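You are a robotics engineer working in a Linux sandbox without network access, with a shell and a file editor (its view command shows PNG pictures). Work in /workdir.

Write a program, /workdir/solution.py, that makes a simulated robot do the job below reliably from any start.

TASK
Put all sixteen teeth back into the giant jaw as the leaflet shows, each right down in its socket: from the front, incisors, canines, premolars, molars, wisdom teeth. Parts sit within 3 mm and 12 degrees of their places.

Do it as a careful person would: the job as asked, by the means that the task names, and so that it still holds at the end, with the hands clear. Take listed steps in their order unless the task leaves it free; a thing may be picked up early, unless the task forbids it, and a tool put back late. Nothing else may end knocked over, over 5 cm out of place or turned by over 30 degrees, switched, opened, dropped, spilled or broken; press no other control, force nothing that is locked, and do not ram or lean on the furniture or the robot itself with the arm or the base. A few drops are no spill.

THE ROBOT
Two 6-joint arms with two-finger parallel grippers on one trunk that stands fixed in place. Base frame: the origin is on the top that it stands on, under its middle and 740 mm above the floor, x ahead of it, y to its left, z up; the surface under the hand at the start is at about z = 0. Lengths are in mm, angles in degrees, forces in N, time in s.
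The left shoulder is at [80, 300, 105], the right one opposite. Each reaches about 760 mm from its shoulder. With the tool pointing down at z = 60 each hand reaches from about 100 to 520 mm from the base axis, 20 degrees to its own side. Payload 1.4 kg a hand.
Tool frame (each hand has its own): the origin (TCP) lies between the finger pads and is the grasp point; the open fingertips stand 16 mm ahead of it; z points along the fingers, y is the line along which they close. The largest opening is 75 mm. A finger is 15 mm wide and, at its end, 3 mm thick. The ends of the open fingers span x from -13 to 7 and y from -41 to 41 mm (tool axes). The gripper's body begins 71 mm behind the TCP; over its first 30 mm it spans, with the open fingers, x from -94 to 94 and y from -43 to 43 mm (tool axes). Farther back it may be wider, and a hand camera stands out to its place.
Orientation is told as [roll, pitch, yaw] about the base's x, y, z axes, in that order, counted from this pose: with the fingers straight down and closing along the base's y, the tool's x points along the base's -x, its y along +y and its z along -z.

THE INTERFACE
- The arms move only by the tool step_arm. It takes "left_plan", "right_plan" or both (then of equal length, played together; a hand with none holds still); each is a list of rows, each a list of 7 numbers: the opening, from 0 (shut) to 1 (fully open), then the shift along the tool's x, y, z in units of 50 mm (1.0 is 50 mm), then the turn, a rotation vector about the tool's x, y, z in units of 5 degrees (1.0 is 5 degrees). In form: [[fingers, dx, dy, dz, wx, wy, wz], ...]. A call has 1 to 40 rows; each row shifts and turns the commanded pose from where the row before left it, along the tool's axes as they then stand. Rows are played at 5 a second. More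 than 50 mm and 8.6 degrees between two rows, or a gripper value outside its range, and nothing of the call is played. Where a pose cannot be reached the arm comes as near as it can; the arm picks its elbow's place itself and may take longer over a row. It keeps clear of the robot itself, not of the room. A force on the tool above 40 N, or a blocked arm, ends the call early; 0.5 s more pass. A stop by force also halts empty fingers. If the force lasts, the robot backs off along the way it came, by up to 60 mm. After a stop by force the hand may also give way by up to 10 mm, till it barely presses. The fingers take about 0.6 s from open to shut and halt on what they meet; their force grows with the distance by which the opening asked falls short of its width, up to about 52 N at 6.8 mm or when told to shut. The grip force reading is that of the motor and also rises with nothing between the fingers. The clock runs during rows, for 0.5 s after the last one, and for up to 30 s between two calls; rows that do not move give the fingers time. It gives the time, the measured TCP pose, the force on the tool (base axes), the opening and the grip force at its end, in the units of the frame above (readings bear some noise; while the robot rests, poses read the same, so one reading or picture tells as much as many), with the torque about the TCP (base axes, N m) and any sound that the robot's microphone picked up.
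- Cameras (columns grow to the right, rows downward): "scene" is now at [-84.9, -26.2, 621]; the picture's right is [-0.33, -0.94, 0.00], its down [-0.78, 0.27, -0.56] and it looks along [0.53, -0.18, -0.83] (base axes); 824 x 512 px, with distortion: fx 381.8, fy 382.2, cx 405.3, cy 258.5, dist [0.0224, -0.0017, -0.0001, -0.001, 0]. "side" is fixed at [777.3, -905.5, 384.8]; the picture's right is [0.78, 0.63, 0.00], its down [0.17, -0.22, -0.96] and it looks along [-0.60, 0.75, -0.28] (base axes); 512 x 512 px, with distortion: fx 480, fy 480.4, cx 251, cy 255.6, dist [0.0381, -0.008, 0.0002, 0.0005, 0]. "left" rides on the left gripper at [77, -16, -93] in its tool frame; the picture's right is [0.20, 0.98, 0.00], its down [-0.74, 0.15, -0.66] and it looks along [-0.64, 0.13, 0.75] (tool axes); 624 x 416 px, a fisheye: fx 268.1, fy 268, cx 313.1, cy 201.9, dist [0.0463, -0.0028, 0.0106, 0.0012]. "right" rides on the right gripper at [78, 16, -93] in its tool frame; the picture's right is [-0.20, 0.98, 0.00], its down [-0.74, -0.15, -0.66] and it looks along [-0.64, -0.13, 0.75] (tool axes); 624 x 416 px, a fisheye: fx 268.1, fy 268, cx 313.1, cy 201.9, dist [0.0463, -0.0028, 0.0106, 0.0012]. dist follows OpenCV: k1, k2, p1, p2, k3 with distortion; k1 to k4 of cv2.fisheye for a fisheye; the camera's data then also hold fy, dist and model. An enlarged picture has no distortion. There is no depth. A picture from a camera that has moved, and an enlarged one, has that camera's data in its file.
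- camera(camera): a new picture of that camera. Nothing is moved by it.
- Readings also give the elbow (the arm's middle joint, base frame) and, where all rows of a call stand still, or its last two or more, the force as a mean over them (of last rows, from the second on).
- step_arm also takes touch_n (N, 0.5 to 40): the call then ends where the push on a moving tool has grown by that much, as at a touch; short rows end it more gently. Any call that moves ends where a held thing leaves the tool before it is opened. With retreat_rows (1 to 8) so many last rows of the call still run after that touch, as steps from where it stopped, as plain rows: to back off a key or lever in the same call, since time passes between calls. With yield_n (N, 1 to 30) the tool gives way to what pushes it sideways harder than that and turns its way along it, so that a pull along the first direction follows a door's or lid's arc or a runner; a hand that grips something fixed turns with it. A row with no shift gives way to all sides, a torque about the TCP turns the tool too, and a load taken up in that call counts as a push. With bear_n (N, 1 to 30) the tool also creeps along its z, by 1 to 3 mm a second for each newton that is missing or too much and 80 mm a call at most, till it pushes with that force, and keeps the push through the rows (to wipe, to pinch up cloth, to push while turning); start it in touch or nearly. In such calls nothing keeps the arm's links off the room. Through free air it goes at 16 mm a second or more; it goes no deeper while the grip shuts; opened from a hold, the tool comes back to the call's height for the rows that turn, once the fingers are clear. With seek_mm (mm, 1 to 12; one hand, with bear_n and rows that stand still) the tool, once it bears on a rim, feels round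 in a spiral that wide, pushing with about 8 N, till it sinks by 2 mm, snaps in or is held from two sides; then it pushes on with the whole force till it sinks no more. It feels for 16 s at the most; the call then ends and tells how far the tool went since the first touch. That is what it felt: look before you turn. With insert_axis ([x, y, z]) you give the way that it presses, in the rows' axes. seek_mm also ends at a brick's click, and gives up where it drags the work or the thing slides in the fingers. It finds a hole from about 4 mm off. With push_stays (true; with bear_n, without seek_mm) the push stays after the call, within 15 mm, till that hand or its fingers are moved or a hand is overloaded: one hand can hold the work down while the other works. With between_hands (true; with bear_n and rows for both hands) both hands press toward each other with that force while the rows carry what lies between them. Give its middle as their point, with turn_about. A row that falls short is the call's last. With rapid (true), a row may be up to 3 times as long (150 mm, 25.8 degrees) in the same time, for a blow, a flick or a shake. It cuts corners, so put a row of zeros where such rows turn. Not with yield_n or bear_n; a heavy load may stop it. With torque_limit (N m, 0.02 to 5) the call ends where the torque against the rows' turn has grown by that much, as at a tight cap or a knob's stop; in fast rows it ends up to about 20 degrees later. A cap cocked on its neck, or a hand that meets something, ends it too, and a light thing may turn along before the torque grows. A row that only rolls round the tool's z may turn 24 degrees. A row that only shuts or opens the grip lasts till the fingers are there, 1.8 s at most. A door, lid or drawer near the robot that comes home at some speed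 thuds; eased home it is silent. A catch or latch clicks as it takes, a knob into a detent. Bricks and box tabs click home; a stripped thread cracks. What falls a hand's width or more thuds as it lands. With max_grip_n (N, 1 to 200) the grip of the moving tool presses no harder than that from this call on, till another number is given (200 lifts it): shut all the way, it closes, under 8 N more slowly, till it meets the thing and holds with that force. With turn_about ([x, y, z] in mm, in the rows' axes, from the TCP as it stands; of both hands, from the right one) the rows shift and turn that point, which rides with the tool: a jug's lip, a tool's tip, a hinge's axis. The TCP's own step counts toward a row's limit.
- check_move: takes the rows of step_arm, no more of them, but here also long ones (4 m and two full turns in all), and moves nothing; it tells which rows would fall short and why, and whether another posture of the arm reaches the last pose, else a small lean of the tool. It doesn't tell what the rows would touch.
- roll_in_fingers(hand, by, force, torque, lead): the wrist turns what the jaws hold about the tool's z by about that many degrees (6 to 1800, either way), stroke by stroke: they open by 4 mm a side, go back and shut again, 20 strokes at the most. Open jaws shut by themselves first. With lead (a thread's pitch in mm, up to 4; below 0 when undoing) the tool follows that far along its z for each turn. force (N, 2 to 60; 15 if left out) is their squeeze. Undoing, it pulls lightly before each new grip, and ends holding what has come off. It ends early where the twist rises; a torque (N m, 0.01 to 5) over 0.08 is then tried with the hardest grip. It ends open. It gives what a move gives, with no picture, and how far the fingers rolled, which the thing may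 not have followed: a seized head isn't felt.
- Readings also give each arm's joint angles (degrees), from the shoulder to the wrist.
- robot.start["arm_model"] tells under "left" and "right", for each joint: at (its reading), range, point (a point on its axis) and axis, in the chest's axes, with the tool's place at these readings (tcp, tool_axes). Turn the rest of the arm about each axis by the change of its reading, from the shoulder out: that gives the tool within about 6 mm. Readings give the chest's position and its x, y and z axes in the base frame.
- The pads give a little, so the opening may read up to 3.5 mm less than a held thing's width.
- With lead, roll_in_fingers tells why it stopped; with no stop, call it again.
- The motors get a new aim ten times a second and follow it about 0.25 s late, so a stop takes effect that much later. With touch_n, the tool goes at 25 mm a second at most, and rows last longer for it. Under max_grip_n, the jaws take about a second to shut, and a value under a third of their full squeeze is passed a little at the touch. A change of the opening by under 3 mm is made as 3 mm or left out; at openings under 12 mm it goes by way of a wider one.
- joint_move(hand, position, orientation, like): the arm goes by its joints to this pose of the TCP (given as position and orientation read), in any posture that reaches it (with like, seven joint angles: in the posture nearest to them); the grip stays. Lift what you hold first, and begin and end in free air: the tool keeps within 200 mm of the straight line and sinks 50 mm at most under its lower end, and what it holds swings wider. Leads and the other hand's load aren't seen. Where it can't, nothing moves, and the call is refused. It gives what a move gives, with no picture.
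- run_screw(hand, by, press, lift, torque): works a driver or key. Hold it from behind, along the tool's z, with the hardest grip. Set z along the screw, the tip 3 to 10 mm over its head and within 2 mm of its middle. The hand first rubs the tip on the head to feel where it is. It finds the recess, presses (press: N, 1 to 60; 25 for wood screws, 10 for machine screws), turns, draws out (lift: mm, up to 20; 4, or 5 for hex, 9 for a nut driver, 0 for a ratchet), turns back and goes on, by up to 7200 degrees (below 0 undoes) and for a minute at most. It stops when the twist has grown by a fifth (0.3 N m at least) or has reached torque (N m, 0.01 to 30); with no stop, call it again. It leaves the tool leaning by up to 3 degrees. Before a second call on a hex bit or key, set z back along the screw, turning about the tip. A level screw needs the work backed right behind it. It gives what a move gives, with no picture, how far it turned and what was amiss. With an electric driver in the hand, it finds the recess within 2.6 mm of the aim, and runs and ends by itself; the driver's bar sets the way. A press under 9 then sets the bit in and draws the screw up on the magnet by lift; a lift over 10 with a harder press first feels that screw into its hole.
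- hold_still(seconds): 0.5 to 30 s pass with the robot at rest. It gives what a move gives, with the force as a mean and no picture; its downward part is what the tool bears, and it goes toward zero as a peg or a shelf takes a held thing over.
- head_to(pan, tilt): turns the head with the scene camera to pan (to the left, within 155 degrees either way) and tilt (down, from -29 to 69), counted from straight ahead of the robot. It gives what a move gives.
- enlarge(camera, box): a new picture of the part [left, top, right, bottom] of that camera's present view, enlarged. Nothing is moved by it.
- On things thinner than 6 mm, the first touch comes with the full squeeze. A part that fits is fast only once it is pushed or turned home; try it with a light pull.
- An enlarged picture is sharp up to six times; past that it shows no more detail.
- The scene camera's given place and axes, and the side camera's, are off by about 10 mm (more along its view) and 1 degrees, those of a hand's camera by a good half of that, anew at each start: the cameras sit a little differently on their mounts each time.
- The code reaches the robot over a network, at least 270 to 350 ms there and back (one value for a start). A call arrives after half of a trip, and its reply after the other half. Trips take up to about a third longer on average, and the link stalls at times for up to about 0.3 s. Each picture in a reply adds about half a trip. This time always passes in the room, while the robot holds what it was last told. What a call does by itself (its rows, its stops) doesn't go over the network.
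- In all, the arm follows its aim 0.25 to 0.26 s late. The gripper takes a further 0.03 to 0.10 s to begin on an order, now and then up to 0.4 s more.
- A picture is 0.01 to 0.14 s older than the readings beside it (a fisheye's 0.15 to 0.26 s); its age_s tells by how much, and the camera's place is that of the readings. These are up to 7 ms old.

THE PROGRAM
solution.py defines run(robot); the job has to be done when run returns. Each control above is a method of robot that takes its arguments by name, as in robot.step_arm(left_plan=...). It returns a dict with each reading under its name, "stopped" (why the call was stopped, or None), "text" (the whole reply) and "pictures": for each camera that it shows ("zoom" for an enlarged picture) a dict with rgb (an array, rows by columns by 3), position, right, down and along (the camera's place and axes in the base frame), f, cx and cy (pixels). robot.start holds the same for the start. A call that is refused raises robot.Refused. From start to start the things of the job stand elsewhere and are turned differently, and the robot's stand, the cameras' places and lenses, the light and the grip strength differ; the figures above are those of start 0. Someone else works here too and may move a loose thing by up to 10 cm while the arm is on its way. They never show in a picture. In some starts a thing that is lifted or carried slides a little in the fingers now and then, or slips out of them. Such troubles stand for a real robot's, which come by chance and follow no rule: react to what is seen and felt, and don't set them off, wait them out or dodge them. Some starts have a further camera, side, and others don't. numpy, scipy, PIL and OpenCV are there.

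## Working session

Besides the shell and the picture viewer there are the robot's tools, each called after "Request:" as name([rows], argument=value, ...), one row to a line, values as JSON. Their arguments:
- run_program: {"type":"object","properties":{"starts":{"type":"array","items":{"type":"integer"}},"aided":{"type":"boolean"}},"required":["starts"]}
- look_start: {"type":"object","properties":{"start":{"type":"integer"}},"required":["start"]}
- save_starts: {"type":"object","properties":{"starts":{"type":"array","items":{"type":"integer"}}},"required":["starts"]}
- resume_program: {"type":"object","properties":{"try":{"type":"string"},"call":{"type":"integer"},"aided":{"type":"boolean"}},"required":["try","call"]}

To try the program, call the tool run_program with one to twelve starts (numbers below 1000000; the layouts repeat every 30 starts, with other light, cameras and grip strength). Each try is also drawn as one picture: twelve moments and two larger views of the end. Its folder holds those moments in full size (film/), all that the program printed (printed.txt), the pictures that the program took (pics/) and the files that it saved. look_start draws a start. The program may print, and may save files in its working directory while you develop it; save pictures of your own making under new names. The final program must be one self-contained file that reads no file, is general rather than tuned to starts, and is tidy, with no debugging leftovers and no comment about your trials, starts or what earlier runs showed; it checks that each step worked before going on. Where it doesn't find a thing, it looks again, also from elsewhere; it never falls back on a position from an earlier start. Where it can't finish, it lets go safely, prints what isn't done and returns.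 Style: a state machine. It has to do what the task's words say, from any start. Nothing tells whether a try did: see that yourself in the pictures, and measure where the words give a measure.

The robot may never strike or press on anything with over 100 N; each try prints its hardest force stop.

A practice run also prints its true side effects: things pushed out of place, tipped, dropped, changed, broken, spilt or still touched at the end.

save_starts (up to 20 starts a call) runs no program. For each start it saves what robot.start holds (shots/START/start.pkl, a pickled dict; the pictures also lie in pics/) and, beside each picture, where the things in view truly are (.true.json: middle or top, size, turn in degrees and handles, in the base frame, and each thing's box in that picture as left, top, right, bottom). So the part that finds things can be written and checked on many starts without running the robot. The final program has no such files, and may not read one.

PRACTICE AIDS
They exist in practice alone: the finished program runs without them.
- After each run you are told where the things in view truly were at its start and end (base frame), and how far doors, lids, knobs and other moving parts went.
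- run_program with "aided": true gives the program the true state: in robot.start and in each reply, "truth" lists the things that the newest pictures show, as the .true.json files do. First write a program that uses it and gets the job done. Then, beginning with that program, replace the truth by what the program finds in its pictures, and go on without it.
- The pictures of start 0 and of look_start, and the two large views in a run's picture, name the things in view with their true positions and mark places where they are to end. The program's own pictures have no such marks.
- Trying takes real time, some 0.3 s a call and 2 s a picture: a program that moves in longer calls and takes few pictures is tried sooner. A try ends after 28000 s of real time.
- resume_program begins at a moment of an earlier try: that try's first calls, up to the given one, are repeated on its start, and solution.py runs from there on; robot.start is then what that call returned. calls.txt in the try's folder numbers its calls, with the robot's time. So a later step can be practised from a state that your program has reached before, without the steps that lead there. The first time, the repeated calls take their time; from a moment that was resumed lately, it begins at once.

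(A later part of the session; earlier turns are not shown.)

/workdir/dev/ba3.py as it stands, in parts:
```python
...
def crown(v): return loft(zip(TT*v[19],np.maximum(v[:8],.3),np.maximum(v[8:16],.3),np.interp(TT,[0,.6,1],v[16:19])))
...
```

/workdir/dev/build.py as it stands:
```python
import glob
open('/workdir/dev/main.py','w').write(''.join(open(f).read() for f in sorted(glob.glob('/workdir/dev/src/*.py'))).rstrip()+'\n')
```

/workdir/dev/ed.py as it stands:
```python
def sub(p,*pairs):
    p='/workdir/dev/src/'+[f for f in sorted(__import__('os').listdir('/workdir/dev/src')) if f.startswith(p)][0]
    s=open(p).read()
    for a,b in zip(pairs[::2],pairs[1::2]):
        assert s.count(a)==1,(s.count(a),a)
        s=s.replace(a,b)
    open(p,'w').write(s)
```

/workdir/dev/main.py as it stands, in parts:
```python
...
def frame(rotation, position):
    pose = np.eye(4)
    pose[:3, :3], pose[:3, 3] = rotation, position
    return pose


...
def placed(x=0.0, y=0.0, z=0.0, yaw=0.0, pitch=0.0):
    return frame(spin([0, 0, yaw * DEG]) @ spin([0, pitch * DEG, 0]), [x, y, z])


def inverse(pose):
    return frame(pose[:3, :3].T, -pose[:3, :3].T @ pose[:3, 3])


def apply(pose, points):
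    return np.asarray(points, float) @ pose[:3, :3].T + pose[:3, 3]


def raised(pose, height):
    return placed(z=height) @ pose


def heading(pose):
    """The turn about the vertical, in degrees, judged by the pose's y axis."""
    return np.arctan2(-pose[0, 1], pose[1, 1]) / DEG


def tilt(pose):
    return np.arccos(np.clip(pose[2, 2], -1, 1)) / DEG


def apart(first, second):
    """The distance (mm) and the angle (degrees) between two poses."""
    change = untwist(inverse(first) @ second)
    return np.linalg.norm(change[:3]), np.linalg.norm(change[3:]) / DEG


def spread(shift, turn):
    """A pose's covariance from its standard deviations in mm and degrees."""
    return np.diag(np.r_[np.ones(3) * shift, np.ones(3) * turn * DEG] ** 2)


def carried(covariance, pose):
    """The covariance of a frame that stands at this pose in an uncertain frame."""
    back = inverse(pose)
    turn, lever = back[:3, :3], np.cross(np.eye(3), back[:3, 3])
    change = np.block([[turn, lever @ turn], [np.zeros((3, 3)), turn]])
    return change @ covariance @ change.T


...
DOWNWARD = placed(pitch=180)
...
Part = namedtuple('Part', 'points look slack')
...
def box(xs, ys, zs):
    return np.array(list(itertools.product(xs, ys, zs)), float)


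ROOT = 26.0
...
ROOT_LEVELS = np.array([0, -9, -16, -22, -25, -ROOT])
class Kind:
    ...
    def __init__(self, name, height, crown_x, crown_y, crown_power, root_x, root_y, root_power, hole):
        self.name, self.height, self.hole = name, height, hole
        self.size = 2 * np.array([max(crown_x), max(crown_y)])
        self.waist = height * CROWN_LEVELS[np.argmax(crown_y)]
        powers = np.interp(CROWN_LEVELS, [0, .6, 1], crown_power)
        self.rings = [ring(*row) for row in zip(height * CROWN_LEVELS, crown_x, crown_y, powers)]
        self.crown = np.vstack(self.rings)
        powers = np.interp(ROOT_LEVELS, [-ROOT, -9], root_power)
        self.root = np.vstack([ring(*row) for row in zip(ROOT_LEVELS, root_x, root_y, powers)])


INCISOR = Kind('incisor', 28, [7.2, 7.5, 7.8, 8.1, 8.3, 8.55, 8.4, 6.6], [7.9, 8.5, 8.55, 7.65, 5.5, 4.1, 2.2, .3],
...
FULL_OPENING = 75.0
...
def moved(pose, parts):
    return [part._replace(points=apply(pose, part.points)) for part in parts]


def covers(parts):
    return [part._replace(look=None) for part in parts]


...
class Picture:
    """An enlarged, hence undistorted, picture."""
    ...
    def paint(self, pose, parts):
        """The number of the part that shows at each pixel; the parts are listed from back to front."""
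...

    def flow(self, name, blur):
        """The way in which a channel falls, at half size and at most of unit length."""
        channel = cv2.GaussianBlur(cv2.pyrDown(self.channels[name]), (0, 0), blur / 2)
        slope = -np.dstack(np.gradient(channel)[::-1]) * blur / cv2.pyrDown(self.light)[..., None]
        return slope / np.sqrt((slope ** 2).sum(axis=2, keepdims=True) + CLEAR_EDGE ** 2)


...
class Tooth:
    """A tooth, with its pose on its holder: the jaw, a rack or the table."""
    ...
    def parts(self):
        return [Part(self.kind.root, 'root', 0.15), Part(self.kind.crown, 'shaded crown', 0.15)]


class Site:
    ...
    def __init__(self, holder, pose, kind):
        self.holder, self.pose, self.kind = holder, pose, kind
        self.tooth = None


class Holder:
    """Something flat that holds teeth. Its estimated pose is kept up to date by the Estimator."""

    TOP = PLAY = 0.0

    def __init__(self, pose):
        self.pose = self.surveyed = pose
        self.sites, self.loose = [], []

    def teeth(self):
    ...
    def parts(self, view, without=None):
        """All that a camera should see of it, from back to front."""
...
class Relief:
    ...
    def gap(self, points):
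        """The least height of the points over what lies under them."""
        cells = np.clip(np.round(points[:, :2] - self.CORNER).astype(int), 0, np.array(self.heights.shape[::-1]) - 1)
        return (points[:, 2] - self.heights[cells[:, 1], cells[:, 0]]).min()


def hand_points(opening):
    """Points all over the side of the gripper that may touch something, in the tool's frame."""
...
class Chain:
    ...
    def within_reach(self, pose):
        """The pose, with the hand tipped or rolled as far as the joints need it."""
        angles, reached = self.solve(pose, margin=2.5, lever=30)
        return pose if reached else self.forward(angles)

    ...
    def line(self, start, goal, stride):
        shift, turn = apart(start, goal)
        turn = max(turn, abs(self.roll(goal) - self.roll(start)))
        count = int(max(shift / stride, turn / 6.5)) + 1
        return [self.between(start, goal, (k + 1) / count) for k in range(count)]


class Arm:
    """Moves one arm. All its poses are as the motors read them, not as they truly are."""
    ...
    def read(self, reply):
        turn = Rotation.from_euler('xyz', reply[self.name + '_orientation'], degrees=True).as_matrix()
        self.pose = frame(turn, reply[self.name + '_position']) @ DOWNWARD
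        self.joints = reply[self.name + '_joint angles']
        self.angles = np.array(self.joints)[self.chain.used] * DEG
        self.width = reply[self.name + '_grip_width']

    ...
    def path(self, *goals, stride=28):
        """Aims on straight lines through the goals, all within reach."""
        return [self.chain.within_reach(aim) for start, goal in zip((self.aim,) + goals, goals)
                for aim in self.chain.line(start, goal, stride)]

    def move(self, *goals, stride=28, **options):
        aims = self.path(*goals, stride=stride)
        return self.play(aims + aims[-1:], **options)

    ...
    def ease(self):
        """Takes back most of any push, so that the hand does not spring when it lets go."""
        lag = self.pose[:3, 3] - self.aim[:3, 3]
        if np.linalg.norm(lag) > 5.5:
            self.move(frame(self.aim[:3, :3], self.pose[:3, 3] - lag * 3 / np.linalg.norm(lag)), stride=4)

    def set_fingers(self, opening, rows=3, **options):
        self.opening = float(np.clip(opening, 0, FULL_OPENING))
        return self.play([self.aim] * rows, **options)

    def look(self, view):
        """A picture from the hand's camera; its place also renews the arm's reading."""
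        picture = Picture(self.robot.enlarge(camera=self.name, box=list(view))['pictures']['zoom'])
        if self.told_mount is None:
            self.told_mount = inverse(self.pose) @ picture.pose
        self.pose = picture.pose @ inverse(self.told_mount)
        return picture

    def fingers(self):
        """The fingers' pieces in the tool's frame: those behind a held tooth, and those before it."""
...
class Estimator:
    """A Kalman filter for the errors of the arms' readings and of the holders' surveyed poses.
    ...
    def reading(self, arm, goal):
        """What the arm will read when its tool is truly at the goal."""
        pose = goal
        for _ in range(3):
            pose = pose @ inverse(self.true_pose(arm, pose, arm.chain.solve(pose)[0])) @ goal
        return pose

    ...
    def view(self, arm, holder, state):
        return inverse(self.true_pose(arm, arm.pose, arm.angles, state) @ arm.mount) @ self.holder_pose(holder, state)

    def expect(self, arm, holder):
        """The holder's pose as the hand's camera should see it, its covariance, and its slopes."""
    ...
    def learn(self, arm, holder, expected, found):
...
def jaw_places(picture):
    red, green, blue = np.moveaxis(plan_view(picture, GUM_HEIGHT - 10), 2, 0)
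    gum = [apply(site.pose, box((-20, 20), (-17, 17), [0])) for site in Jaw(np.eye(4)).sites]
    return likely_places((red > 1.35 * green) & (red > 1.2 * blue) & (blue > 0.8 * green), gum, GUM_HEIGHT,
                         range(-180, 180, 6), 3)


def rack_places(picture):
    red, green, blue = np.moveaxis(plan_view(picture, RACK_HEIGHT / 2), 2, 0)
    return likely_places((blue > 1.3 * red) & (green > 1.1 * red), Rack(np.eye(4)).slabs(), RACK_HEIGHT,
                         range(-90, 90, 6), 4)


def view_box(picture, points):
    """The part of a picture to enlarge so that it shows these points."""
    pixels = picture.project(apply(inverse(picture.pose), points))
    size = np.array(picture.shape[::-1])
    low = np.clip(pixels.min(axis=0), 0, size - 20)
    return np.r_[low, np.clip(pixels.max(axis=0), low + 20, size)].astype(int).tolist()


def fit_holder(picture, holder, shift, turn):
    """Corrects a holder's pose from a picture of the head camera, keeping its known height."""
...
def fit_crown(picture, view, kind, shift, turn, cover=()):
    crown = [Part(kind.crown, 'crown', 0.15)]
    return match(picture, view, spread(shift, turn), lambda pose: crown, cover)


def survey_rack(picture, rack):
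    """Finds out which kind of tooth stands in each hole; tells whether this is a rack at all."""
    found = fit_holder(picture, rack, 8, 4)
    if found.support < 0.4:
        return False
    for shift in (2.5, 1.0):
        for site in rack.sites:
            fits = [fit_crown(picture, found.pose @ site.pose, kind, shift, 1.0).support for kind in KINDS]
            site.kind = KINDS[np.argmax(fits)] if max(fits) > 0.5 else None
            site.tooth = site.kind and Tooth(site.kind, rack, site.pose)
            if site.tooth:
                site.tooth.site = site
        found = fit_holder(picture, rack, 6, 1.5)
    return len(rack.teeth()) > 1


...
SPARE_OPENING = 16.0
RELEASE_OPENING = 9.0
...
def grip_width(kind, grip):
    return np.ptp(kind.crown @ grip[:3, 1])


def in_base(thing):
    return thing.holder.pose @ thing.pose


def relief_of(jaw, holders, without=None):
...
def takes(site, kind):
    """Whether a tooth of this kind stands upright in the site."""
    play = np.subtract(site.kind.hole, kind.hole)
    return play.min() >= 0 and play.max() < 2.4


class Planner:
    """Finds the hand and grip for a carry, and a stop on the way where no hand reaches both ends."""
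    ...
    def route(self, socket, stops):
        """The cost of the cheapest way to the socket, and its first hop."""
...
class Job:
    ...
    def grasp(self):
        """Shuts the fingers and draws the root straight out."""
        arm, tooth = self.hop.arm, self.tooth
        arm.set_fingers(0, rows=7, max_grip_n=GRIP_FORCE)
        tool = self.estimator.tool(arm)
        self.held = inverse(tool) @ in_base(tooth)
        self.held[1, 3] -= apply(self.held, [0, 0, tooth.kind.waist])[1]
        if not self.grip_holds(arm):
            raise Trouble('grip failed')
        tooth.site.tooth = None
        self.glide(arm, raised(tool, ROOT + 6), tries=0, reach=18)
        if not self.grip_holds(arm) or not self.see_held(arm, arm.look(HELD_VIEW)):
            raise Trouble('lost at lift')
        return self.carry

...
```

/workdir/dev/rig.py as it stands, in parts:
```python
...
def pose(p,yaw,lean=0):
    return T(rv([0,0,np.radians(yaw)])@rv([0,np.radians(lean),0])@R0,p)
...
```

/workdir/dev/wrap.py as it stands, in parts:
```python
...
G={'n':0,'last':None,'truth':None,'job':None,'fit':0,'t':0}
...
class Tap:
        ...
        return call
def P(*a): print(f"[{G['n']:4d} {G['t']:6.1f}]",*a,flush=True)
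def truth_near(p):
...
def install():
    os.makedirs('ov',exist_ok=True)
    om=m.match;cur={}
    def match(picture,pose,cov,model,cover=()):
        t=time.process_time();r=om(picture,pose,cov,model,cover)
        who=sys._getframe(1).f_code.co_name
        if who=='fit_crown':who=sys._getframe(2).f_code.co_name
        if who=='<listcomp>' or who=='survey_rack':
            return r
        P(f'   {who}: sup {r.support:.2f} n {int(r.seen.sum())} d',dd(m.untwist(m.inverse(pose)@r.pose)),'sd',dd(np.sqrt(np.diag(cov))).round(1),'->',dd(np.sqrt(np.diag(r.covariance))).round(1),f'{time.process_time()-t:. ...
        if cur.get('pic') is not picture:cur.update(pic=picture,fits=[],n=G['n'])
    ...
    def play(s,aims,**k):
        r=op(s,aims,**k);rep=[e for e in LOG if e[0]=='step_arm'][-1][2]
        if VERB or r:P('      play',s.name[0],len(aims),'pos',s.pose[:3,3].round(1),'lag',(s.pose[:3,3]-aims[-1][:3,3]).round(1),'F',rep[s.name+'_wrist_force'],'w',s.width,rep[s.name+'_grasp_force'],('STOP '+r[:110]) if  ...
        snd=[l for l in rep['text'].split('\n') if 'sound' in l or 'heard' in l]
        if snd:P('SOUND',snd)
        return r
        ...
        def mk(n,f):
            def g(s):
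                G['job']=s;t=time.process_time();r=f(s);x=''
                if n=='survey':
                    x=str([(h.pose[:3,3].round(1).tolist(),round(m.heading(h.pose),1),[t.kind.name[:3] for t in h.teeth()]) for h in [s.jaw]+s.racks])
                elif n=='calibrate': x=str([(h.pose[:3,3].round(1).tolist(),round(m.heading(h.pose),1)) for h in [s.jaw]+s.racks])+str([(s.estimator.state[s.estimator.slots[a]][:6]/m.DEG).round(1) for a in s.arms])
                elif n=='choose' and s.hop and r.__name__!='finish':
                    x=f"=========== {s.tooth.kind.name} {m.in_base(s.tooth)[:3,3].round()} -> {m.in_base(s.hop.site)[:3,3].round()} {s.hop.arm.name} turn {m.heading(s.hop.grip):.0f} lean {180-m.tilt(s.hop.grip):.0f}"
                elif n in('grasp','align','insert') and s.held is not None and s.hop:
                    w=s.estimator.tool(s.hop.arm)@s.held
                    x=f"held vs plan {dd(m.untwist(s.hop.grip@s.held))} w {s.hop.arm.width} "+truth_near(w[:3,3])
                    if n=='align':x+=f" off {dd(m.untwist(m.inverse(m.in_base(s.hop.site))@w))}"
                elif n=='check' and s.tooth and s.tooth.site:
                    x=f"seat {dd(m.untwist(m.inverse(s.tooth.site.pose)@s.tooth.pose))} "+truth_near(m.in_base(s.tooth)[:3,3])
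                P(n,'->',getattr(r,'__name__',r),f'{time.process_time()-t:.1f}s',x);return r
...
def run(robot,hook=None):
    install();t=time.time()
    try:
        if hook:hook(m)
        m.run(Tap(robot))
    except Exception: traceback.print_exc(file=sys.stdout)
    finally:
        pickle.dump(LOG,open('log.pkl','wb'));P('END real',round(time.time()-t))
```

```bash
cd /workdir/dev; cat > src/h_job.py <<'E'
# ----------------------------------------------------------------------------------------- the job

WIDE_VIEW = (158, 5, 468, 315)
HELD_VIEW = (228, 75, 398, 245)
FINGER_VIEW = (183, 45, 443, 305)
PARKING = {'left': placed(150, 480, 150, 40) @ DOWNWARD, 'right': placed(170, -590, 150, -50) @ DOWNWARD}
GRIP_FORCE = 25
TOUCH = 14
HEADROOM = 12.0
MOST_TROUBLES = 30


class Trouble(Exception):
    """A step did not work out."""


class Job:
    """The state machine: each state is a method that does one step, checks it and names the next."""

    def __init__(self, robot):
        self.robot = robot
        self.arms = [Arm(robot, 'right'), Arm(robot, 'left')]
        self.parked = set()
        self.jaw, self.racks, self.estimator = None, [], None
        self.table = Holder(np.eye(4))
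        self.tooth = self.hop = self.held = None
        self.troubles, self.given_up = 0, set()

    def run(self):
        state = self.survey
        while state:
            try:
                state = state()
            except Trouble as trouble:
                print('Trouble:', trouble)
                self.troubles += 1
                state = self.recover if self.estimator and self.troubles < MOST_TROUBLES else self.finish

    # Moving

    def holders(self):
        return [self.jaw, *self.racks, self.table]

    def relief(self, without=None):
        return relief_of(self.jaw, self.holders(), without)

    def park(self, arm):
        if arm not in self.parked:
            spot = PARKING[arm.name]
            if arm.move(raised(arm.aim, max(spot[2, 3] - arm.pose[2, 3], 0)), spot) or not arm.aim_known:
                arm.jump(spot)
            if apart(arm.pose, spot)[0] < 40:
                self.parked.add(arm)

    def travel(self, arm, goal):
        """Takes the tool, with what it holds, over all teeth to a true pose."""
        for other in self.arms:
            if other is not arm:
                self.park(other)
        self.parked.discard(arm)
        load = box([0], [0], [18]) if self.held is None else apply(self.held, self.tooth.kind.points)
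        relief, hand = self.relief(self.tooth if self.held is not None else None), hand_points(arm.opening)
        start = self.estimator.tool(arm)
        for height in range(40, 200, 8):
            ends = [raised(pose, max(height - apply(pose, load)[:, 2].min(), 0)) for pose in (start, goal)]
            way = [ends[0]] + arm.chain.line(*ends, 15)
            if all(relief.gap(apply(pose, box((-12, 0, 12), (-12, 0, 12), [0])[:, None] + load[::7]).reshape(-1, 3)) > HEADROOM
                   and relief.gap(apply(pose, hand)) > 3 for pose in way):
                break
        up, over, down = (self.estimator.reading(arm, pose) for pose in (*ends, goal))
        stopped = arm.move(up, over, down) if arm.aim_known else arm.move(up, over) or 'aim unknown'
        if stopped and (self.held is None or self.grip_holds(arm)):
            stopped = arm.jump(arm.chain.within_reach(raised(over, 10))) or arm.move(down)
        if stopped:
            raise Trouble(f'the {arm.name} arm was stopped on its way: {stopped}')

    def glide(self, arm, goal, **options):
        return arm.glide(self.estimator.reading(arm, goal), **options)

    def over_site(self, height):
        """The tool's pose at which the held tooth stands so high over its seat."""
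        return raised(in_base(self.hop.site), height) @ inverse(self.held)

    def off_seat(self):
        """The held tooth's pose, counted from its seat."""
        return inverse(in_base(self.hop.site)) @ self.estimator.tool(self.hop.arm) @ self.held

    # Seeing and feeling

    def camera(self, arm):
        return self.estimator.tool(arm) @ arm.mount

    def hand_parts(self, arm):
        """The fingers and what they hold, in the camera's frame."""
        behind, before = arm.fingers()
        load = [] if self.held is None else moved(self.held, self.tooth.parts())
        return moved(inverse(arm.mount), behind + load + before)

    def locate(self, arm, picture, holder, without=None):
        """Corrects the arm's estimate by what the picture shows of a holder; tells whether it could."""
        expected = self.estimator.expect(arm, holder)
        found = match(picture, *expected[:2], lambda view: holder.parts(view, without), self.hand_parts(arm))
        if found.support < 0.55 or found.found.sum() < 40:
            return False
        self.estimator.learn(arm, holder, expected, found)
        return True

    def teeth_before(self, camera, tooth, pose):
        """The other teeth's crowns that are nearer to a camera than this one, in the camera's frame."""
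        reach = np.linalg.norm((pose - camera)[:2, 3])
        return [Part(apply(inverse(camera) @ in_base(other), other.kind.crown), None, 0)
                for holder in self.holders() for other in holder.teeth()
                if other is not tooth and np.linalg.norm((in_base(other) - camera)[:2, 3]) < reach]

    def see_standing(self, picture, camera, tooth, shift, turn, cover=()):
        """Renews the pose of a tooth in a site; tells whether it was there."""
        cover = self.teeth_before(camera, tooth, in_base(tooth)) + list(cover)
        found = fit_crown(picture, inverse(camera) @ in_base(tooth), tooth.kind, shift, turn, cover)
        if found.support < 0.45 or found.found.sum() < 10 or picture.whiteness(found.pose, tooth.kind.crown, cover) < 0.85:
            return False
        tooth.pose = inverse(tooth.holder.pose) @ camera @ found.pose
        return True

    def see_held(self, arm, picture, fresh=False):
        """Renews the pose of the tooth in the fingers; tells whether it was there."""
        behind, before = arm.fingers()
        tool = inverse(arm.mount)
        pinch = placed(*apply(self.held, [0, 0, self.tooth.kind.waist]))
        cover = self.teeth_before(self.camera(arm), self.tooth, self.estimator.tool(arm) @ self.held) + moved(tool, before)
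        best = None
        for shift, turn in ((0.3, 0.7), (1, 3), (3, 9), (6, 22))[fresh:]:
            play = spread(np.array([shift, 0.4, shift]), np.array([min(0.6 * turn, 4), turn, min(0.6 * turn, 4)]))
            found = match(picture, tool @ self.held, carried(play, inverse(pinch) @ self.held),
                          lambda view: moved(inverse(view) @ tool, covers(behind)) + self.tooth.parts(), cover)
            if not best or found.support > best.support + 0.08:
                best = found
            if best.support > 0.85:
                break
        if best.support < 0.55:
            return False
        self.held = arm.mount @ best.pose
        return True

    def grip_holds(self, arm):
        return -6 < arm.width - grip_width(self.tooth.kind, inverse(self.held)) < 3

    # States

    def survey(self):
        """Finds the jaw, the racks and the teeth with the head camera."""
        for arm in self.arms:
            self.park(arm)
        pan, dip = self.robot.start['head pan, tilt']
        for head in ((pan, dip), (-15, 58), (10, 58), (-40, 58)):
            self.robot.head_to(pan=head[0], tilt=head[1])
            scene = Picture(self.robot.camera(camera='scene')['pictures']['scene'])

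            def enlarged(holder):
                corners = apply(holder.pose, box((-120, 120), (-125, 125), [0]))
                return Picture(self.robot.enlarge(camera='scene', box=view_box(scene, corners))['pictures']['zoom'])

            for jaw in map(Jaw, jaw_places(scene)):
                if not self.jaw and fit_holder(enlarged(jaw), jaw, 8, 4).support > 0.5:
                    self.jaw = jaw
            for rack in map(Rack, rack_places(scene)):
                fresh = all(apart(rack.pose, other.pose)[0] > 130 for other in self.racks)
                if fresh and sum(len(other.teeth()) for other in self.racks) < 16 and survey_rack(enlarged(rack), rack):
                    self.racks.append(rack)
            if self.jaw and sum(len(rack.teeth()) for rack in self.racks) >= 16:
                break
        if not self.jaw or not self.racks:
            raise Trouble('the jaw or the racks were not found')
        self.estimator = Estimator(self.arms, [self.jaw, *self.racks])
        return self.calibrate

    def calibrate(self):
        """Finds where each camera sits on its hand, then how far each arm's readings are off."""
        for arm in self.arms:
            arm.set_fingers(FULL_OPENING)
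            picture = arm.look(FINGER_VIEW)
            told = inverse(arm.told_mount)
            found = match(picture, told, carried(spread(5.5, 0.4), told), lambda view: sum(arm.fingers(), []))
            if found.support < 0.5:
                raise Trouble(f'the {arm.name} fingers were not recognised')
            arm.mount = inverse(found.pose)
        for arm in self.arms[::-1]:
            for holder in [self.jaw, *self.racks]:
                bearing = arm.chain.bearing(holder.pose[:3, 3])
                if np.linalg.norm(holder.pose[:2, 3] - arm.chain.points[0, :2]) < 400:
                    for swing in (0, -50, 50):
                        self.travel(arm, placed(*holder.pose[:2, 3], 125, bearing + swing, -10) @ DOWNWARD)
                        self.locate(arm, arm.look(WIDE_VIEW), holder)
        return self.choose

    def choose(self):
        """Takes the frontmost socket that lacks its tooth and finds a tooth and a way for it."""
        socket = next((site for site in self.jaw.sites if not site.done() and site not in self.given_up), None)
        if not socket:
            return self.finish
        teeth = [socket.tooth] if socket.tooth else [tooth for holder in self.holders() for tooth in holder.teeth()
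                                                     if tooth.kind is socket.kind and not (tooth.site and tooth.site.done())]
        stops = [site for rack in self.racks for site in rack.sites if site.kind and not site.tooth and takes(site, socket.kind)]
        stops.sort(key=lambda site: apart(in_base(site), in_base(socket))[0])
        best, self.hop = np.inf, None
        for tooth in teeth:
            across = apply(inverse(self.jaw.pose), in_base(tooth)[:3, 3])[1] * socket.pose[1, 3] < 0
            cost, hop = Planner(self.estimator, self.arms, self.relief(tooth), tooth).route(socket, stops)
            if cost + 1.5 * across < best:
                best, self.tooth, self.hop = cost + 1.5 * across, tooth, hop
        if self.hop:
            return self.approach
        self.given_up.add(socket)
        return self.choose

    def approach(self):
        """Brings the open fingers down round the crown."""
        arm, grip, _ = self.hop
        tooth = self.tooth
        arm.opening = grip_width(tooth.kind, grip) + SPARE_OPENING
        self.travel(arm, raised(in_base(tooth) @ grip, tooth.kind.height + 6))
        for height in (12, 0):
            picture = arm.look(WIDE_VIEW)
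            if not self.locate(arm, picture, tooth.holder):
                raise Trouble('the rack was not recognised')
            if not self.see_standing(picture, self.camera(arm), tooth, np.array([1, 1, 0.5]), np.array([1, 1, 3]),
                                     self.hand_parts(arm)):
                raise Trouble(f'the {tooth.kind.name} was not in its place')
            foot = in_base(tooth)[:3, 3]
            goal = placed(*foot[:2], max(foot[2], in_base(tooth.site)[2, 3]), heading(in_base(tooth))) @ grip
            if self.glide(arm, raised(goal, height), touch_n=TOUCH, tries=0 if height else 3, reach=9 if not height else 12):
                self.glide(arm, raised(goal, height), touch_n=TOUCH, tries=1)
        if apart(self.estimator.tool(arm), goal)[0] > 4:
            raise Trouble(f'the fingers did not get round the {tooth.kind.name}')
        return self.grasp

    def grasp(self):
        """Shuts the fingers and draws the root straight out."""
        arm, tooth = self.hop.arm, self.tooth
        arm.ease()
        arm.set_fingers(0, rows=7, max_grip_n=GRIP_FORCE)
        tool = self.estimator.tool(arm)
        self.held = inverse(tool) @ in_base(tooth)
        self.held[1, 3] -= apply(self.held, [0, 0, tooth.kind.waist])[1]
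        if not self.grip_holds(arm):
            self.held = None
            raise Trouble(f'the {tooth.kind.name} was not gripped')
        tooth.site.tooth = tooth.site = None
        self.glide(arm, raised(tool, ROOT + 6), tries=0, reach=18)
        if not self.grip_holds(arm) or not self.see_held(arm, arm.look(HELD_VIEW), fresh=True):
            raise Trouble(f'the {tooth.kind.name} did not come along')
        return self.carry

    def carry(self):
        arm, _, site = self.hop
        tallest = max([0] + [tooth.kind.height for tooth in site.holder.teeth() if apart(tooth.pose, site.pose)[0] < 45])
        self.travel(arm, self.over_site(ROOT + tallest + HEADROOM))
        if not self.grip_holds(arm):
            raise Trouble(f'the {self.tooth.kind.name} was lost on the way')
        return self.align

    def align(self):
        """Brings the root's tip just over the mouth of the site."""
        arm, _, site = self.hop
        for _ in range(6):
            picture = arm.look(WIDE_VIEW)
            if not self.grip_holds(arm) or not self.see_held(arm, picture):
                raise Trouble(f'the {self.tooth.kind.name} was not seen in the fingers')
            located, off = self.locate(arm, picture, site.holder), self.off_seat()
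            if located and ROOT - 3 < off[2, 3] < ROOT + 8 and np.linalg.norm(off[:2, 3]) < 2 and tilt(off) < 2.5:
                return self.insert
            if np.linalg.norm(off[:2, 3]) > 3:
                self.glide(arm, self.over_site(max(off[2, 3], ROOT + 4)), tries=0)
            self.glide(arm, self.over_site(ROOT + 4), touch_n=TOUCH, tries=0, reach=16)
        raise Trouble(f'the {self.tooth.kind.name} could not be brought over its place')

    def insert(self):
        """Lowers the tooth to its seat and lets go."""
        arm, _, site = self.hop
        tooth = self.tooth
        for height, options in ((13, dict(tolerance=0.7)), (0.5, dict(tries=1))):
            if self.glide(arm, self.over_site(height), touch_n=TOUCH, reach=6, **options):
                self.glide(arm, self.over_site(height), touch_n=TOUCH, reach=6, tries=0)
        arm.ease()
        if self.grip_holds(arm) and self.off_seat()[2, 3] > 14:
            raise Trouble(f'the {tooth.kind.name} did not go in')
        self.held = None
        arm.set_fingers(grip_width(tooth.kind, self.hop.grip) + RELEASE_OPENING, rows=4)
        site.take(tooth)
        self.glide(arm, raised(self.estimator.tool(arm), tooth.kind.height + 4), tries=0, reach=40)
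        return self.check

    def check(self):
        """Sees whether the tooth sits right down."""
        arm, tooth = self.hop.arm, self.tooth
        picture = arm.look(WIDE_VIEW)
        self.locate(arm, picture, tooth.holder, without=tooth)
        if not self.see_standing(picture, self.camera(arm), tooth, np.array([0.7, 0.7, 4]), np.array([1.5, 1.5, 3]),
                                 self.hand_parts(arm)):
            raise Trouble(f'the {tooth.kind.name} was not seen in its place')
        return self.choose

    def recover(self):
        """Goes on with a tooth that is still in the fingers; otherwise clears the view."""
        if self.hop:
            arm = self.hop.arm
            arm.look(WIDE_VIEW)
            self.robot.camera(camera=arm.name)
            if self.held is not None and self.grip_holds(arm):
                self.glide(arm, raised(self.estimator.tool(arm), 30), tries=0, reach=16)
                return self.carry
            self.held = None
            arm.set_fingers(max(arm.width + RELEASE_OPENING, 30))
            self.glide(arm, raised(self.estimator.tool(arm), 35), tries=0, reach=40)
            self.park(arm)
            self.robot.camera(camera='scene')
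            self.robot.enlarge(camera='scene', box=[200, 60, 640, 360])
        return self.choose

    def finish(self):
        for arm in self.arms:
            self.park(arm)
        return None


def run(robot):
    Job(robot).run()
E
python - <<'E'
from ed import sub
sub('b',"for row in zip(ROOT_LEVELS, root_x, root_y, powers)])\n","for row in zip(ROOT_LEVELS, root_x, root_y, powers)])\n        self.points = np.vstack([self.crown, self.root])\n")
sub('c',"    def flow(self, name, blur):",'''    def whiteness(self, pose, points, cover):
        """How much of the area of a convex piece is neither coloured nor dark."""
        mine = self.paint(np.eye(4), [Part(apply(pose, points), None, 0), *cover])[0] == 0
        mine = cv2.erode(mine.astype(np.uint8), np.ones((7, 7))) > 0
        light = self.light[mine]
        return np.mean((-self.channels['plain'][mine] < 0.15 * light) & (light > 0.4 * np.median(self.light))) if mine.any() else 0.0

    def flow(self, name, blur):''')
sub('d','''        self.holder, self.pose, self.kind = holder, pose, kind
        self.tooth = None
''','''        self.holder, self.pose, self.kind = holder, pose, kind
        self.tooth = None

    def take(self, tooth):
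        tooth.holder, tooth.site, tooth.pose, self.tooth = self.holder, self, self.pose, tooth

    def done(self):
        """Whether this is a socket with the right tooth right down in it."""
        if not isinstance(self.holder, Jaw) or not self.tooth or self.tooth.kind is not self.kind:
            return False
        shift, turn = apart(self.pose, self.tooth.pose)
        return shift < 2.2 and turn < 9
''')
sub('f',"Part(kind.crown, 'crown', 0.15)]","Part(kind.crown, 'shaded crown', 0.15)]",
'''            site.tooth = site.kind and Tooth(site.kind, rack, site.pose)
            if site.tooth:
                site.tooth.site = site
''','''            site.tooth = None
            if site.kind:
                site.take(Tooth(site.kind, rack, site.pose))
''')
s=open('wrap.py').read()
s=s.replace('''def P(*a): print(f"[{G['n']:4d} {G['t']:6.1f}]",*a,flush=True)''','''OUT=open('log.txt','w');BRIEF=[]
def P(*a): print(f"[{G['n']:4d} {G['t']:6.1f}]",*a,flush=True,file=OUT)
def B(*a): P('PRINT',*a);BRIEF.append(f"[{G['n']}] "+' '.join(map(str,a))[:90])''')
s=s.replace('''    os.makedirs('ov',exist_ok=True)
''','''    os.makedirs('ov',exist_ok=True);m.print=B
    oj=m.Arm.jump
    def jump(s,g):
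        r=oj(s,g);P('      JUMP',s.name,s.pose[:3,3].round(1),'lag',(s.pose[:3,3]-g[:3,3]).round(1),r);return r
    m.Arm.jump=jump
    ow=m.Picture.whiteness
    def wh(s,*a):
        r=ow(s,*a)
        if r<.97:P('   whiteness',round(r,2))
        return r
    m.Picture.whiteness=wh
''')
s=s.replace("    except Exception: traceback.print_exc(file=sys.stdout)","    except Exception: traceback.print_exc(file=OUT);BRIEF.append(traceback.format_exc()[-300:])")
s=s.replace("P('END real',round(time.time()-t))","P('END real',round(time.time()-t));print(*BRIEF[:5],f'{len(BRIEF)} notes; real {time.time()-t:.0f}s',sep='\\n')")
s=s.replace("elif n in('grasp','align','insert') and s.held","elif n in('grasp','align') and s.held")
s=s.replace("if snd:P('SOUND',snd)","if snd:B('SOUND',snd)")
open('wrap.py','w').write(s)
E
cat > rep.sh <<'E'
#!/bin/bash
# troubles only
for r in "$@"; do for d in /workdir/runs/$r*; do echo "## $d: $(grep -c 'check ->' $d/log.txt) checks"; grep -E "STOP [a-zA-Z]|PRINT|JUMP|END|Traceback|Error" $d/log.txt | cut -c1-170 | head -${N:-8}; done; done
E
python build.py; cat > ../solution.py <<'E'
import sys; sys.path.insert(0,'/workdir/dev')
import wrap
def hook(m): m.MOST_TROUBLES=4
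def run(robot): wrap.run(robot,hook)
E
python -c "import main"
```

```text
(no output)
```

Request:
run_program(starts=[1,2,4,5,6,7], aided=true)

```text
start 1: the program ran to its end; ended at 935 s after 527 calls; force stops 0; side effects: none; picture: runs/012_start1/film.png
truly, at the start (base frame, mm): premolar tooth middle [287.0, 196.0, 32.0], turned -90.0 degrees; incisor tooth middle [287.0, 140.0, 34.0], turned -90.0 degrees; molar tooth middle [287.0, 84.0, 31.0], turned -90.0 degrees; canine tooth middle [287.0, 28.0, 37.0], turned -90.0 degrees; molar tooth middle [353.0, 196.0, 31.0], turned -90.0 degrees; wisdom tooth middle [353.0, 140.0, 30.0], turned -90.0 degrees; incisor tooth middle [353.0, 84.0, 34.0], turned -90.0 degrees; premolar tooth middle [353.0, 28.0, 32.0], turned -90.0 degrees; incisor tooth middle [287.0, -348.0, 34.0], turned -90.0 degrees; molar tooth middle [287.0, -404.0, 31.0], turned -90.0 degrees; premolar tooth middle [287.0, -460.0, 32.0], turned -90.0 degrees; incisor tooth middle [287.0, -516.0, 34.0], turned -90.0 degrees; wisdom tooth middle [353.0, -348.0, 30.0], turned -90.0 degrees; premolar tooth middle [353.0, -404.0, 32.0], turned -90.0 degrees; canine tooth middle [353.0, -460.0, 37.0], turned -90.0 degrees; molar tooth middle [353.0, -516.0, 31.0], turned -90.0 degrees
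truly, at the end (base frame, mm): premolar tooth middle [280.0, -92.0, 46.0], turned -158.0 degrees; incisor tooth middle [222.0, -150.0, 48.0], turned -91.0 degrees; molar tooth middle [309.0, -82.0, 45.0], turned -163.0 degrees; canine tooth middle [241.0, -115.0, 51.0], turned -137.0 degrees; molar tooth middle [343.0, -73.0, 45.0], turned -169.0 degrees; wisdom tooth middle [375.0, -67.0, 44.0], turned -171.0 degrees; incisor tooth middle [228.0, -131.0, 48.0], turned -114.0 degrees; premolar tooth middle [259.0, -101.0, 46.0], turned -152.0 degrees; incisor tooth middle [223.0, -170.0, 48.0], turned -83.0 degrees; molar tooth middle [309.0, -239.0, 45.0], turned -16.0 degrees; premolar tooth middle [259.0, -219.0, 46.0], turned -28.0 degrees; incisor tooth middle [228.0, -188.0, 48.0], turned -66.0 degrees; wisdom tooth middle [353.0, -348.0, 30.0], turned -90.0 degrees; premolar tooth middle [281.0, -229.0, 46.0], turned -22.0 degrees; canine tooth middle [239.0, -206.0, 51.0], turned -44.0 degrees; molar tooth middle [343.0, -248.0, 45.0], turned -12.0 degrees
[60] Trouble: the incisor was not seen in its place
[353] Trouble: the premolar was not seen in its place
2 notes; real 874s

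start 2: the program ran to its end; ended at 969 s after 556 calls; force stops 0; side effects: none; picture: runs/012_start2/film.png
truly, at the start (base frame, mm): premolar tooth middle [287.0, 196.0, 32.0], turned -90.0 degrees; incisor tooth middle [287.0, 140.0, 34.0], turned -90.0 degrees; molar tooth middle [287.0, 84.0, 31.0], turned -90.0 degrees; canine tooth middle [287.0, 28.0, 37.0], turned -90.0 degrees; molar tooth middle [353.0, 196.0, 31.0], turned -90.0 degrees; wisdom tooth middle [353.0, 140.0, 30.0], turned -90.0 degrees; incisor tooth middle [353.0, 84.0, 34.0], turned -90.0 degrees; premolar tooth middle [353.0, 28.0, 32.0], turned -90.0 degrees; incisor tooth middle [287.0, -348.0, 34.0], turned -90.0 degrees; molar tooth middle [287.0, -404.0, 31.0], turned -90.0 degrees; premolar tooth middle [287.0, -460.0, 32.0], turned -90.0 degrees; incisor tooth middle [287.0, -516.0, 34.0], turned -90.0 degrees; wisdom tooth middle [353.0, -348.0, 30.0], turned -90.0 degrees; premolar tooth middle [353.0, -404.0, 32.0], turned -90.0 degrees; canine tooth middle [353.0, -460.0, 37.0], turned -90.0 degrees; molar tooth middle [353.0, -516.0, 31.0], turned -90.0 degrees
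truly, at the end (base frame, mm): premolar tooth middle [280.0, -91.0, 46.0], turned -161.0 degrees; incisor tooth middle [223.0, -151.0, 48.0], turned -96.0 degrees; molar tooth middle [308.0, -82.0, 45.0], turned -162.0 degrees; canine tooth middle [240.0, -115.0, 51.0], turned -137.0 degrees; molar tooth middle [343.0, -72.0, 45.0], turned -169.0 degrees; wisdom tooth middle [376.0, -66.0, 44.0], turned -174.0 degrees; incisor tooth middle [228.0, -131.0, 48.0], turned -114.0 degrees; premolar tooth middle [259.0, -102.0, 46.0], turned -152.0 degrees; incisor tooth middle [222.0, -170.0, 48.0], turned -83.0 degrees; molar tooth middle [308.0, -239.0, 45.0], turned -16.0 degrees; premolar tooth middle [259.0, -219.0, 46.0], turned -28.0 degrees; incisor tooth middle [228.0, -188.0, 48.0], turned -66.0 degrees; wisdom tooth middle [376.0, -254.0, 44.0], turned -7.0 degrees; premolar tooth middle [280.0, -229.0, 46.0], turned -22.0 degrees; canine tooth middle [240.0, -205.0, 51.0], turned -43.0 degrees; molar tooth middle [343.0, -248.0, 45.0], turned -11.0 degrees
[59] Trouble: the incisor was not seen in its place
1 notes; real 888s

start 4: the program ran to its end; ended at 881 s after 502 calls; force stops 0; side effects: none; picture: runs/012_start4/film.png
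truly, at the start (base frame, mm): premolar tooth middle [287.0, 196.0, 32.0], turned -90.0 degrees; incisor tooth middle [287.0, 140.0, 34.0], turned -90.0 degrees; molar tooth middle [287.0, 84.0, 31.0], turned -90.0 degrees; canine tooth middle [287.0, 28.0, 37.0], turned -90.0 degrees; molar tooth middle [353.0, 196.0, 31.0], turned -90.0 degrees; wisdom tooth middle [353.0, 140.0, 30.0], turned -90.0 degrees; incisor tooth middle [353.0, 84.0, 34.0], turned -90.0 degrees; premolar tooth middle [353.0, 28.0, 32.0], turned -90.0 degrees; incisor tooth middle [287.0, -348.0, 34.0], turned -90.0 degrees; molar tooth middle [287.0, -404.0, 31.0], turned -90.0 degrees; premolar tooth middle [287.0, -460.0, 32.0], turned -90.0 degrees; incisor tooth middle [287.0, -516.0, 34.0], turned -90.0 degrees; wisdom tooth middle [353.0, -348.0, 30.0], turned -90.0 degrees; premolar tooth middle [353.0, -404.0, 32.0], turned -90.0 degrees; canine tooth middle [353.0, -460.0, 37.0], turned -90.0 degrees; molar tooth middle [353.0, -516.0, 31.0], turned -90.0 degrees
truly, at the end (base frame, mm): premolar tooth middle [280.0, -91.0, 46.0], turned -157.0 degrees; incisor tooth middle [228.0, -131.0, 48.0], turned -112.0 degrees; molar tooth middle [308.0, -81.0, 45.0], turned -162.0 degrees; canine tooth middle [240.0, -115.0, 51.0], turned -137.0 degrees; molar tooth middle [343.0, -73.0, 45.0], turned -167.0 degrees; wisdom tooth middle [376.0, -67.0, 44.0], turned -171.0 degrees; incisor tooth middle [223.0, -150.0, 48.0], turned -97.0 degrees; premolar tooth middle [259.0, -101.0, 46.0], turned -153.0 degrees; incisor tooth middle [222.0, -170.0, 48.0], turned -83.0 degrees; molar tooth middle [308.0, -239.0, 45.0], turned -16.0 degrees; premolar tooth middle [258.0, -219.0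, 46.0], turned -28.0 degrees; incisor tooth middle [228.0, -189.0, 48.0], turned -66.0 degrees; wisdom tooth middle [353.0, -348.0, 30.0], turned -90.0 degrees; premolar tooth middle [280.0, -229.0, 46.0], turned -22.0 degrees; canine tooth middle [240.0, -206.0, 51.0], turned -43.0 degrees; molar tooth middle [343.0, -247.0, 45.0], turned -11.0 degrees
0 notes; real 809s

start 5: the program ran to its end; ended at 1019 s after 582 calls; force stops 0; side effects: none; picture: runs/012_start5/film.png
truly, at the start (base frame, mm): premolar tooth middle [287.0, 196.0, 32.0], turned -90.0 degrees; incisor tooth middle [287.0, 140.0, 34.0], turned -90.0 degrees; molar tooth middle [287.0, 84.0, 31.0], turned -90.0 degrees; canine tooth middle [287.0, 28.0, 37.0], turned -90.0 degrees; molar tooth middle [353.0, 196.0, 31.0], turned -90.0 degrees; wisdom tooth middle [353.0, 140.0, 30.0], turned -90.0 degrees; incisor tooth middle [353.0, 84.0, 34.0], turned -90.0 degrees; premolar tooth middle [353.0, 28.0, 32.0], turned -90.0 degrees; incisor tooth middle [287.0, -348.0, 34.0], turned -90.0 degrees; molar tooth middle [287.0, -404.0, 31.0], turned -90.0 degrees; premolar tooth middle [287.0, -460.0, 32.0], turned -90.0 degrees; incisor tooth middle [287.0, -516.0, 34.0], turned -90.0 degrees; wisdom tooth middle [353.0, -348.0, 30.0], turned -90.0 degrees; premolar tooth middle [353.0, -404.0, 32.0], turned -90.0 degrees; canine tooth middle [353.0, -460.0, 37.0], turned -90.0 degrees; molar tooth middle [353.0, -516.0, 31.0], turned -90.0 degrees
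truly, at the end (base frame, mm): premolar tooth middle [280.0, -92.0, 46.0], turned -158.0 degrees; incisor tooth middle [227.0, -131.0, 48.0], turned -114.0 degrees; molar tooth middle [308.0, -82.0, 45.0], turned -163.0 degrees; canine tooth middle [240.0, -114.0, 51.0], turned -138.0 degrees; molar tooth middle [343.0, -72.0, 45.0], turned -167.0 degrees; wisdom tooth middle [376.0, -67.0, 44.0], turned -170.0 degrees; incisor tooth middle [222.0, -150.0, 48.0], turned -97.0 degrees; premolar tooth middle [259.0, -101.0, 46.0], turned -152.0 degrees; incisor tooth middle [222.0, -170.0, 48.0], turned -84.0 degrees; molar tooth middle [308.0, -239.0, 45.0], turned -16.0 degrees; premolar tooth middle [259.0, -219.0, 46.0], turned -28.0 degrees; incisor tooth middle [228.0, -189.0, 48.0], turned -66.0 degrees; wisdom tooth middle [376.0, -253.0, 44.0], turned -7.0 degrees; premolar tooth middle [281.0, -229.0, 46.0], turned -23.0 degrees; canine tooth middle [240.0, -205.0, 51.0], turned -43.0 degrees; molar tooth middle [343.0, -248.0, 45.0], turned -10.0 degrees
[54] Trouble: the incisor was not seen in its place
1 notes; real 921s

start 6: the program ran to its end; ended at 891 s after 502 calls; force stops 0; side effects: none; picture: runs/012_start6/film.png
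truly, at the start (base frame, mm): premolar tooth middle [287.0, 196.0, 32.0], turned -90.0 degrees; incisor tooth middle [287.0, 140.0, 34.0], turned -90.0 degrees; molar tooth middle [287.0, 84.0, 31.0], turned -90.0 degrees; canine tooth middle [287.0, 28.0, 37.0], turned -90.0 degrees; molar tooth middle [353.0, 196.0, 31.0], turned -90.0 degrees; wisdom tooth middle [353.0, 140.0, 30.0], turned -90.0 degrees; incisor tooth middle [353.0, 84.0, 34.0], turned -90.0 degrees; premolar tooth middle [353.0, 28.0, 32.0], turned -90.0 degrees; incisor tooth middle [287.0, -348.0, 34.0], turned -90.0 degrees; molar tooth middle [287.0, -404.0, 31.0], turned -90.0 degrees; premolar tooth middle [287.0, -460.0, 32.0], turned -90.0 degrees; incisor tooth middle [287.0, -516.0, 34.0], turned -90.0 degrees; wisdom tooth middle [353.0, -348.0, 30.0], turned -90.0 degrees; premolar tooth middle [353.0, -404.0, 32.0], turned -90.0 degrees; canine tooth middle [353.0, -460.0, 37.0], turned -90.0 degrees; molar tooth middle [353.0, -516.0, 31.0], turned -90.0 degrees
truly, at the end (base frame, mm): premolar tooth middle [287.0, 196.0, 32.0], turned -90.0 degrees; incisor tooth middle [223.0, -151.0, 48.0], turned -97.0 degrees; molar tooth middle [309.0, -82.0, 45.0], turned -163.0 degrees; canine tooth middle [240.0, -115.0, 51.0], turned -138.0 degrees; molar tooth middle [343.0, -73.0, 45.0], turned -167.0 degrees; wisdom tooth middle [376.0, -67.0, 44.0], turned -171.0 degrees; incisor tooth middle [228.0, -131.0, 48.0], turned -114.0 degrees; premolar tooth middle [258.0, -101.0, 46.0], turned -151.0 degrees; incisor tooth middle [222.0, -170.0, 48.0], turned -78.0 degrees; molar tooth middle [309.0, -239.0, 45.0], turned -16.0 degrees; premolar tooth middle [259.0, -219.0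, 46.0], turned -29.0 degrees; incisor tooth middle [227.0, -189.0, 48.0], turned -67.0 degrees; wisdom tooth middle [376.0, -253.0, 44.0], turned -7.0 degrees; premolar tooth middle [281.0, -229.0, 46.0], turned -22.0 degrees; canine tooth middle [240.0, -206.0, 51.0], turned -43.0 degrees; molar tooth middle [343.0, -247.0, 45.0], turned -11.0 degrees
0 notes; real 797s

start 7: the program ran to its end; ended at 1045 s after 591 calls; force stops 0; side effects: none; picture: runs/012_start7/film.png
truly, at the start (base frame, mm): premolar tooth middle [287.0, 196.0, 32.0], turned -90.0 degrees; incisor tooth middle [287.0, 140.0, 34.0], turned -90.0 degrees; molar tooth middle [287.0, 84.0, 31.0], turned -90.0 degrees; canine tooth middle [287.0, 28.0, 37.0], turned -90.0 degrees; molar tooth middle [353.0, 196.0, 31.0], turned -90.0 degrees; wisdom tooth middle [353.0, 140.0, 30.0], turned -90.0 degrees; incisor tooth middle [353.0, 84.0, 34.0], turned -90.0 degrees; premolar tooth middle [353.0, 28.0, 32.0], turned -90.0 degrees; incisor tooth middle [287.0, -348.0, 34.0], turned -90.0 degrees; molar tooth middle [287.0, -404.0, 31.0], turned -90.0 degrees; premolar tooth middle [287.0, -460.0, 32.0], turned -90.0 degrees; incisor tooth middle [287.0, -516.0, 34.0], turned -90.0 degrees; wisdom tooth middle [353.0, -348.0, 30.0], turned -90.0 degrees; premolar tooth middle [353.0, -404.0, 32.0], turned -90.0 degrees; canine tooth middle [353.0, -460.0, 37.0], turned -90.0 degrees; molar tooth middle [353.0, -516.0, 31.0], turned -90.0 degrees
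truly, at the end (base frame, mm): premolar tooth middle [280.0, -92.0, 46.0], turned -158.0 degrees; incisor tooth middle [222.0, -150.0, 48.0], turned -97.0 degrees; molar tooth middle [308.0, -82.0, 45.0], turned -163.0 degrees; canine tooth middle [240.0, -115.0, 51.0], turned -138.0 degrees; molar tooth middle [343.0, -73.0, 45.0], turned -167.0 degrees; wisdom tooth middle [376.0, -67.0, 44.0], turned -171.0 degrees; incisor tooth middle [227.0, -131.0, 48.0], turned -115.0 degrees; premolar tooth middle [259.0, -101.0, 46.0], turned -152.0 degrees; incisor tooth middle [222.0, -170.0, 48.0], turned -83.0 degrees; molar tooth middle [308.0, -238.0, 45.0], turned -16.0 degrees; premolar tooth middle [258.0, -219.0, 46.0], turned -28.0 degrees; incisor tooth middle [227.0, -189.0, 48.0], turned -66.0 degrees; wisdom tooth middle [375.0, -253.0, 44.0], turned -7.0 degrees; premolar tooth middle [280.0, -228.0, 46.0], turned -22.0 degrees; canine tooth middle [240.0, -206.0, 51.0], turned -43.0 degrees; molar tooth middle [344.0, -247.0, 45.0], turned -11.0 degrees
[57] Trouble: the incisor was not seen in its place
[159] Trouble: the incisor was not seen in its place
[552] Trouble: the rack was not recognised
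3 notes; real 926s
```

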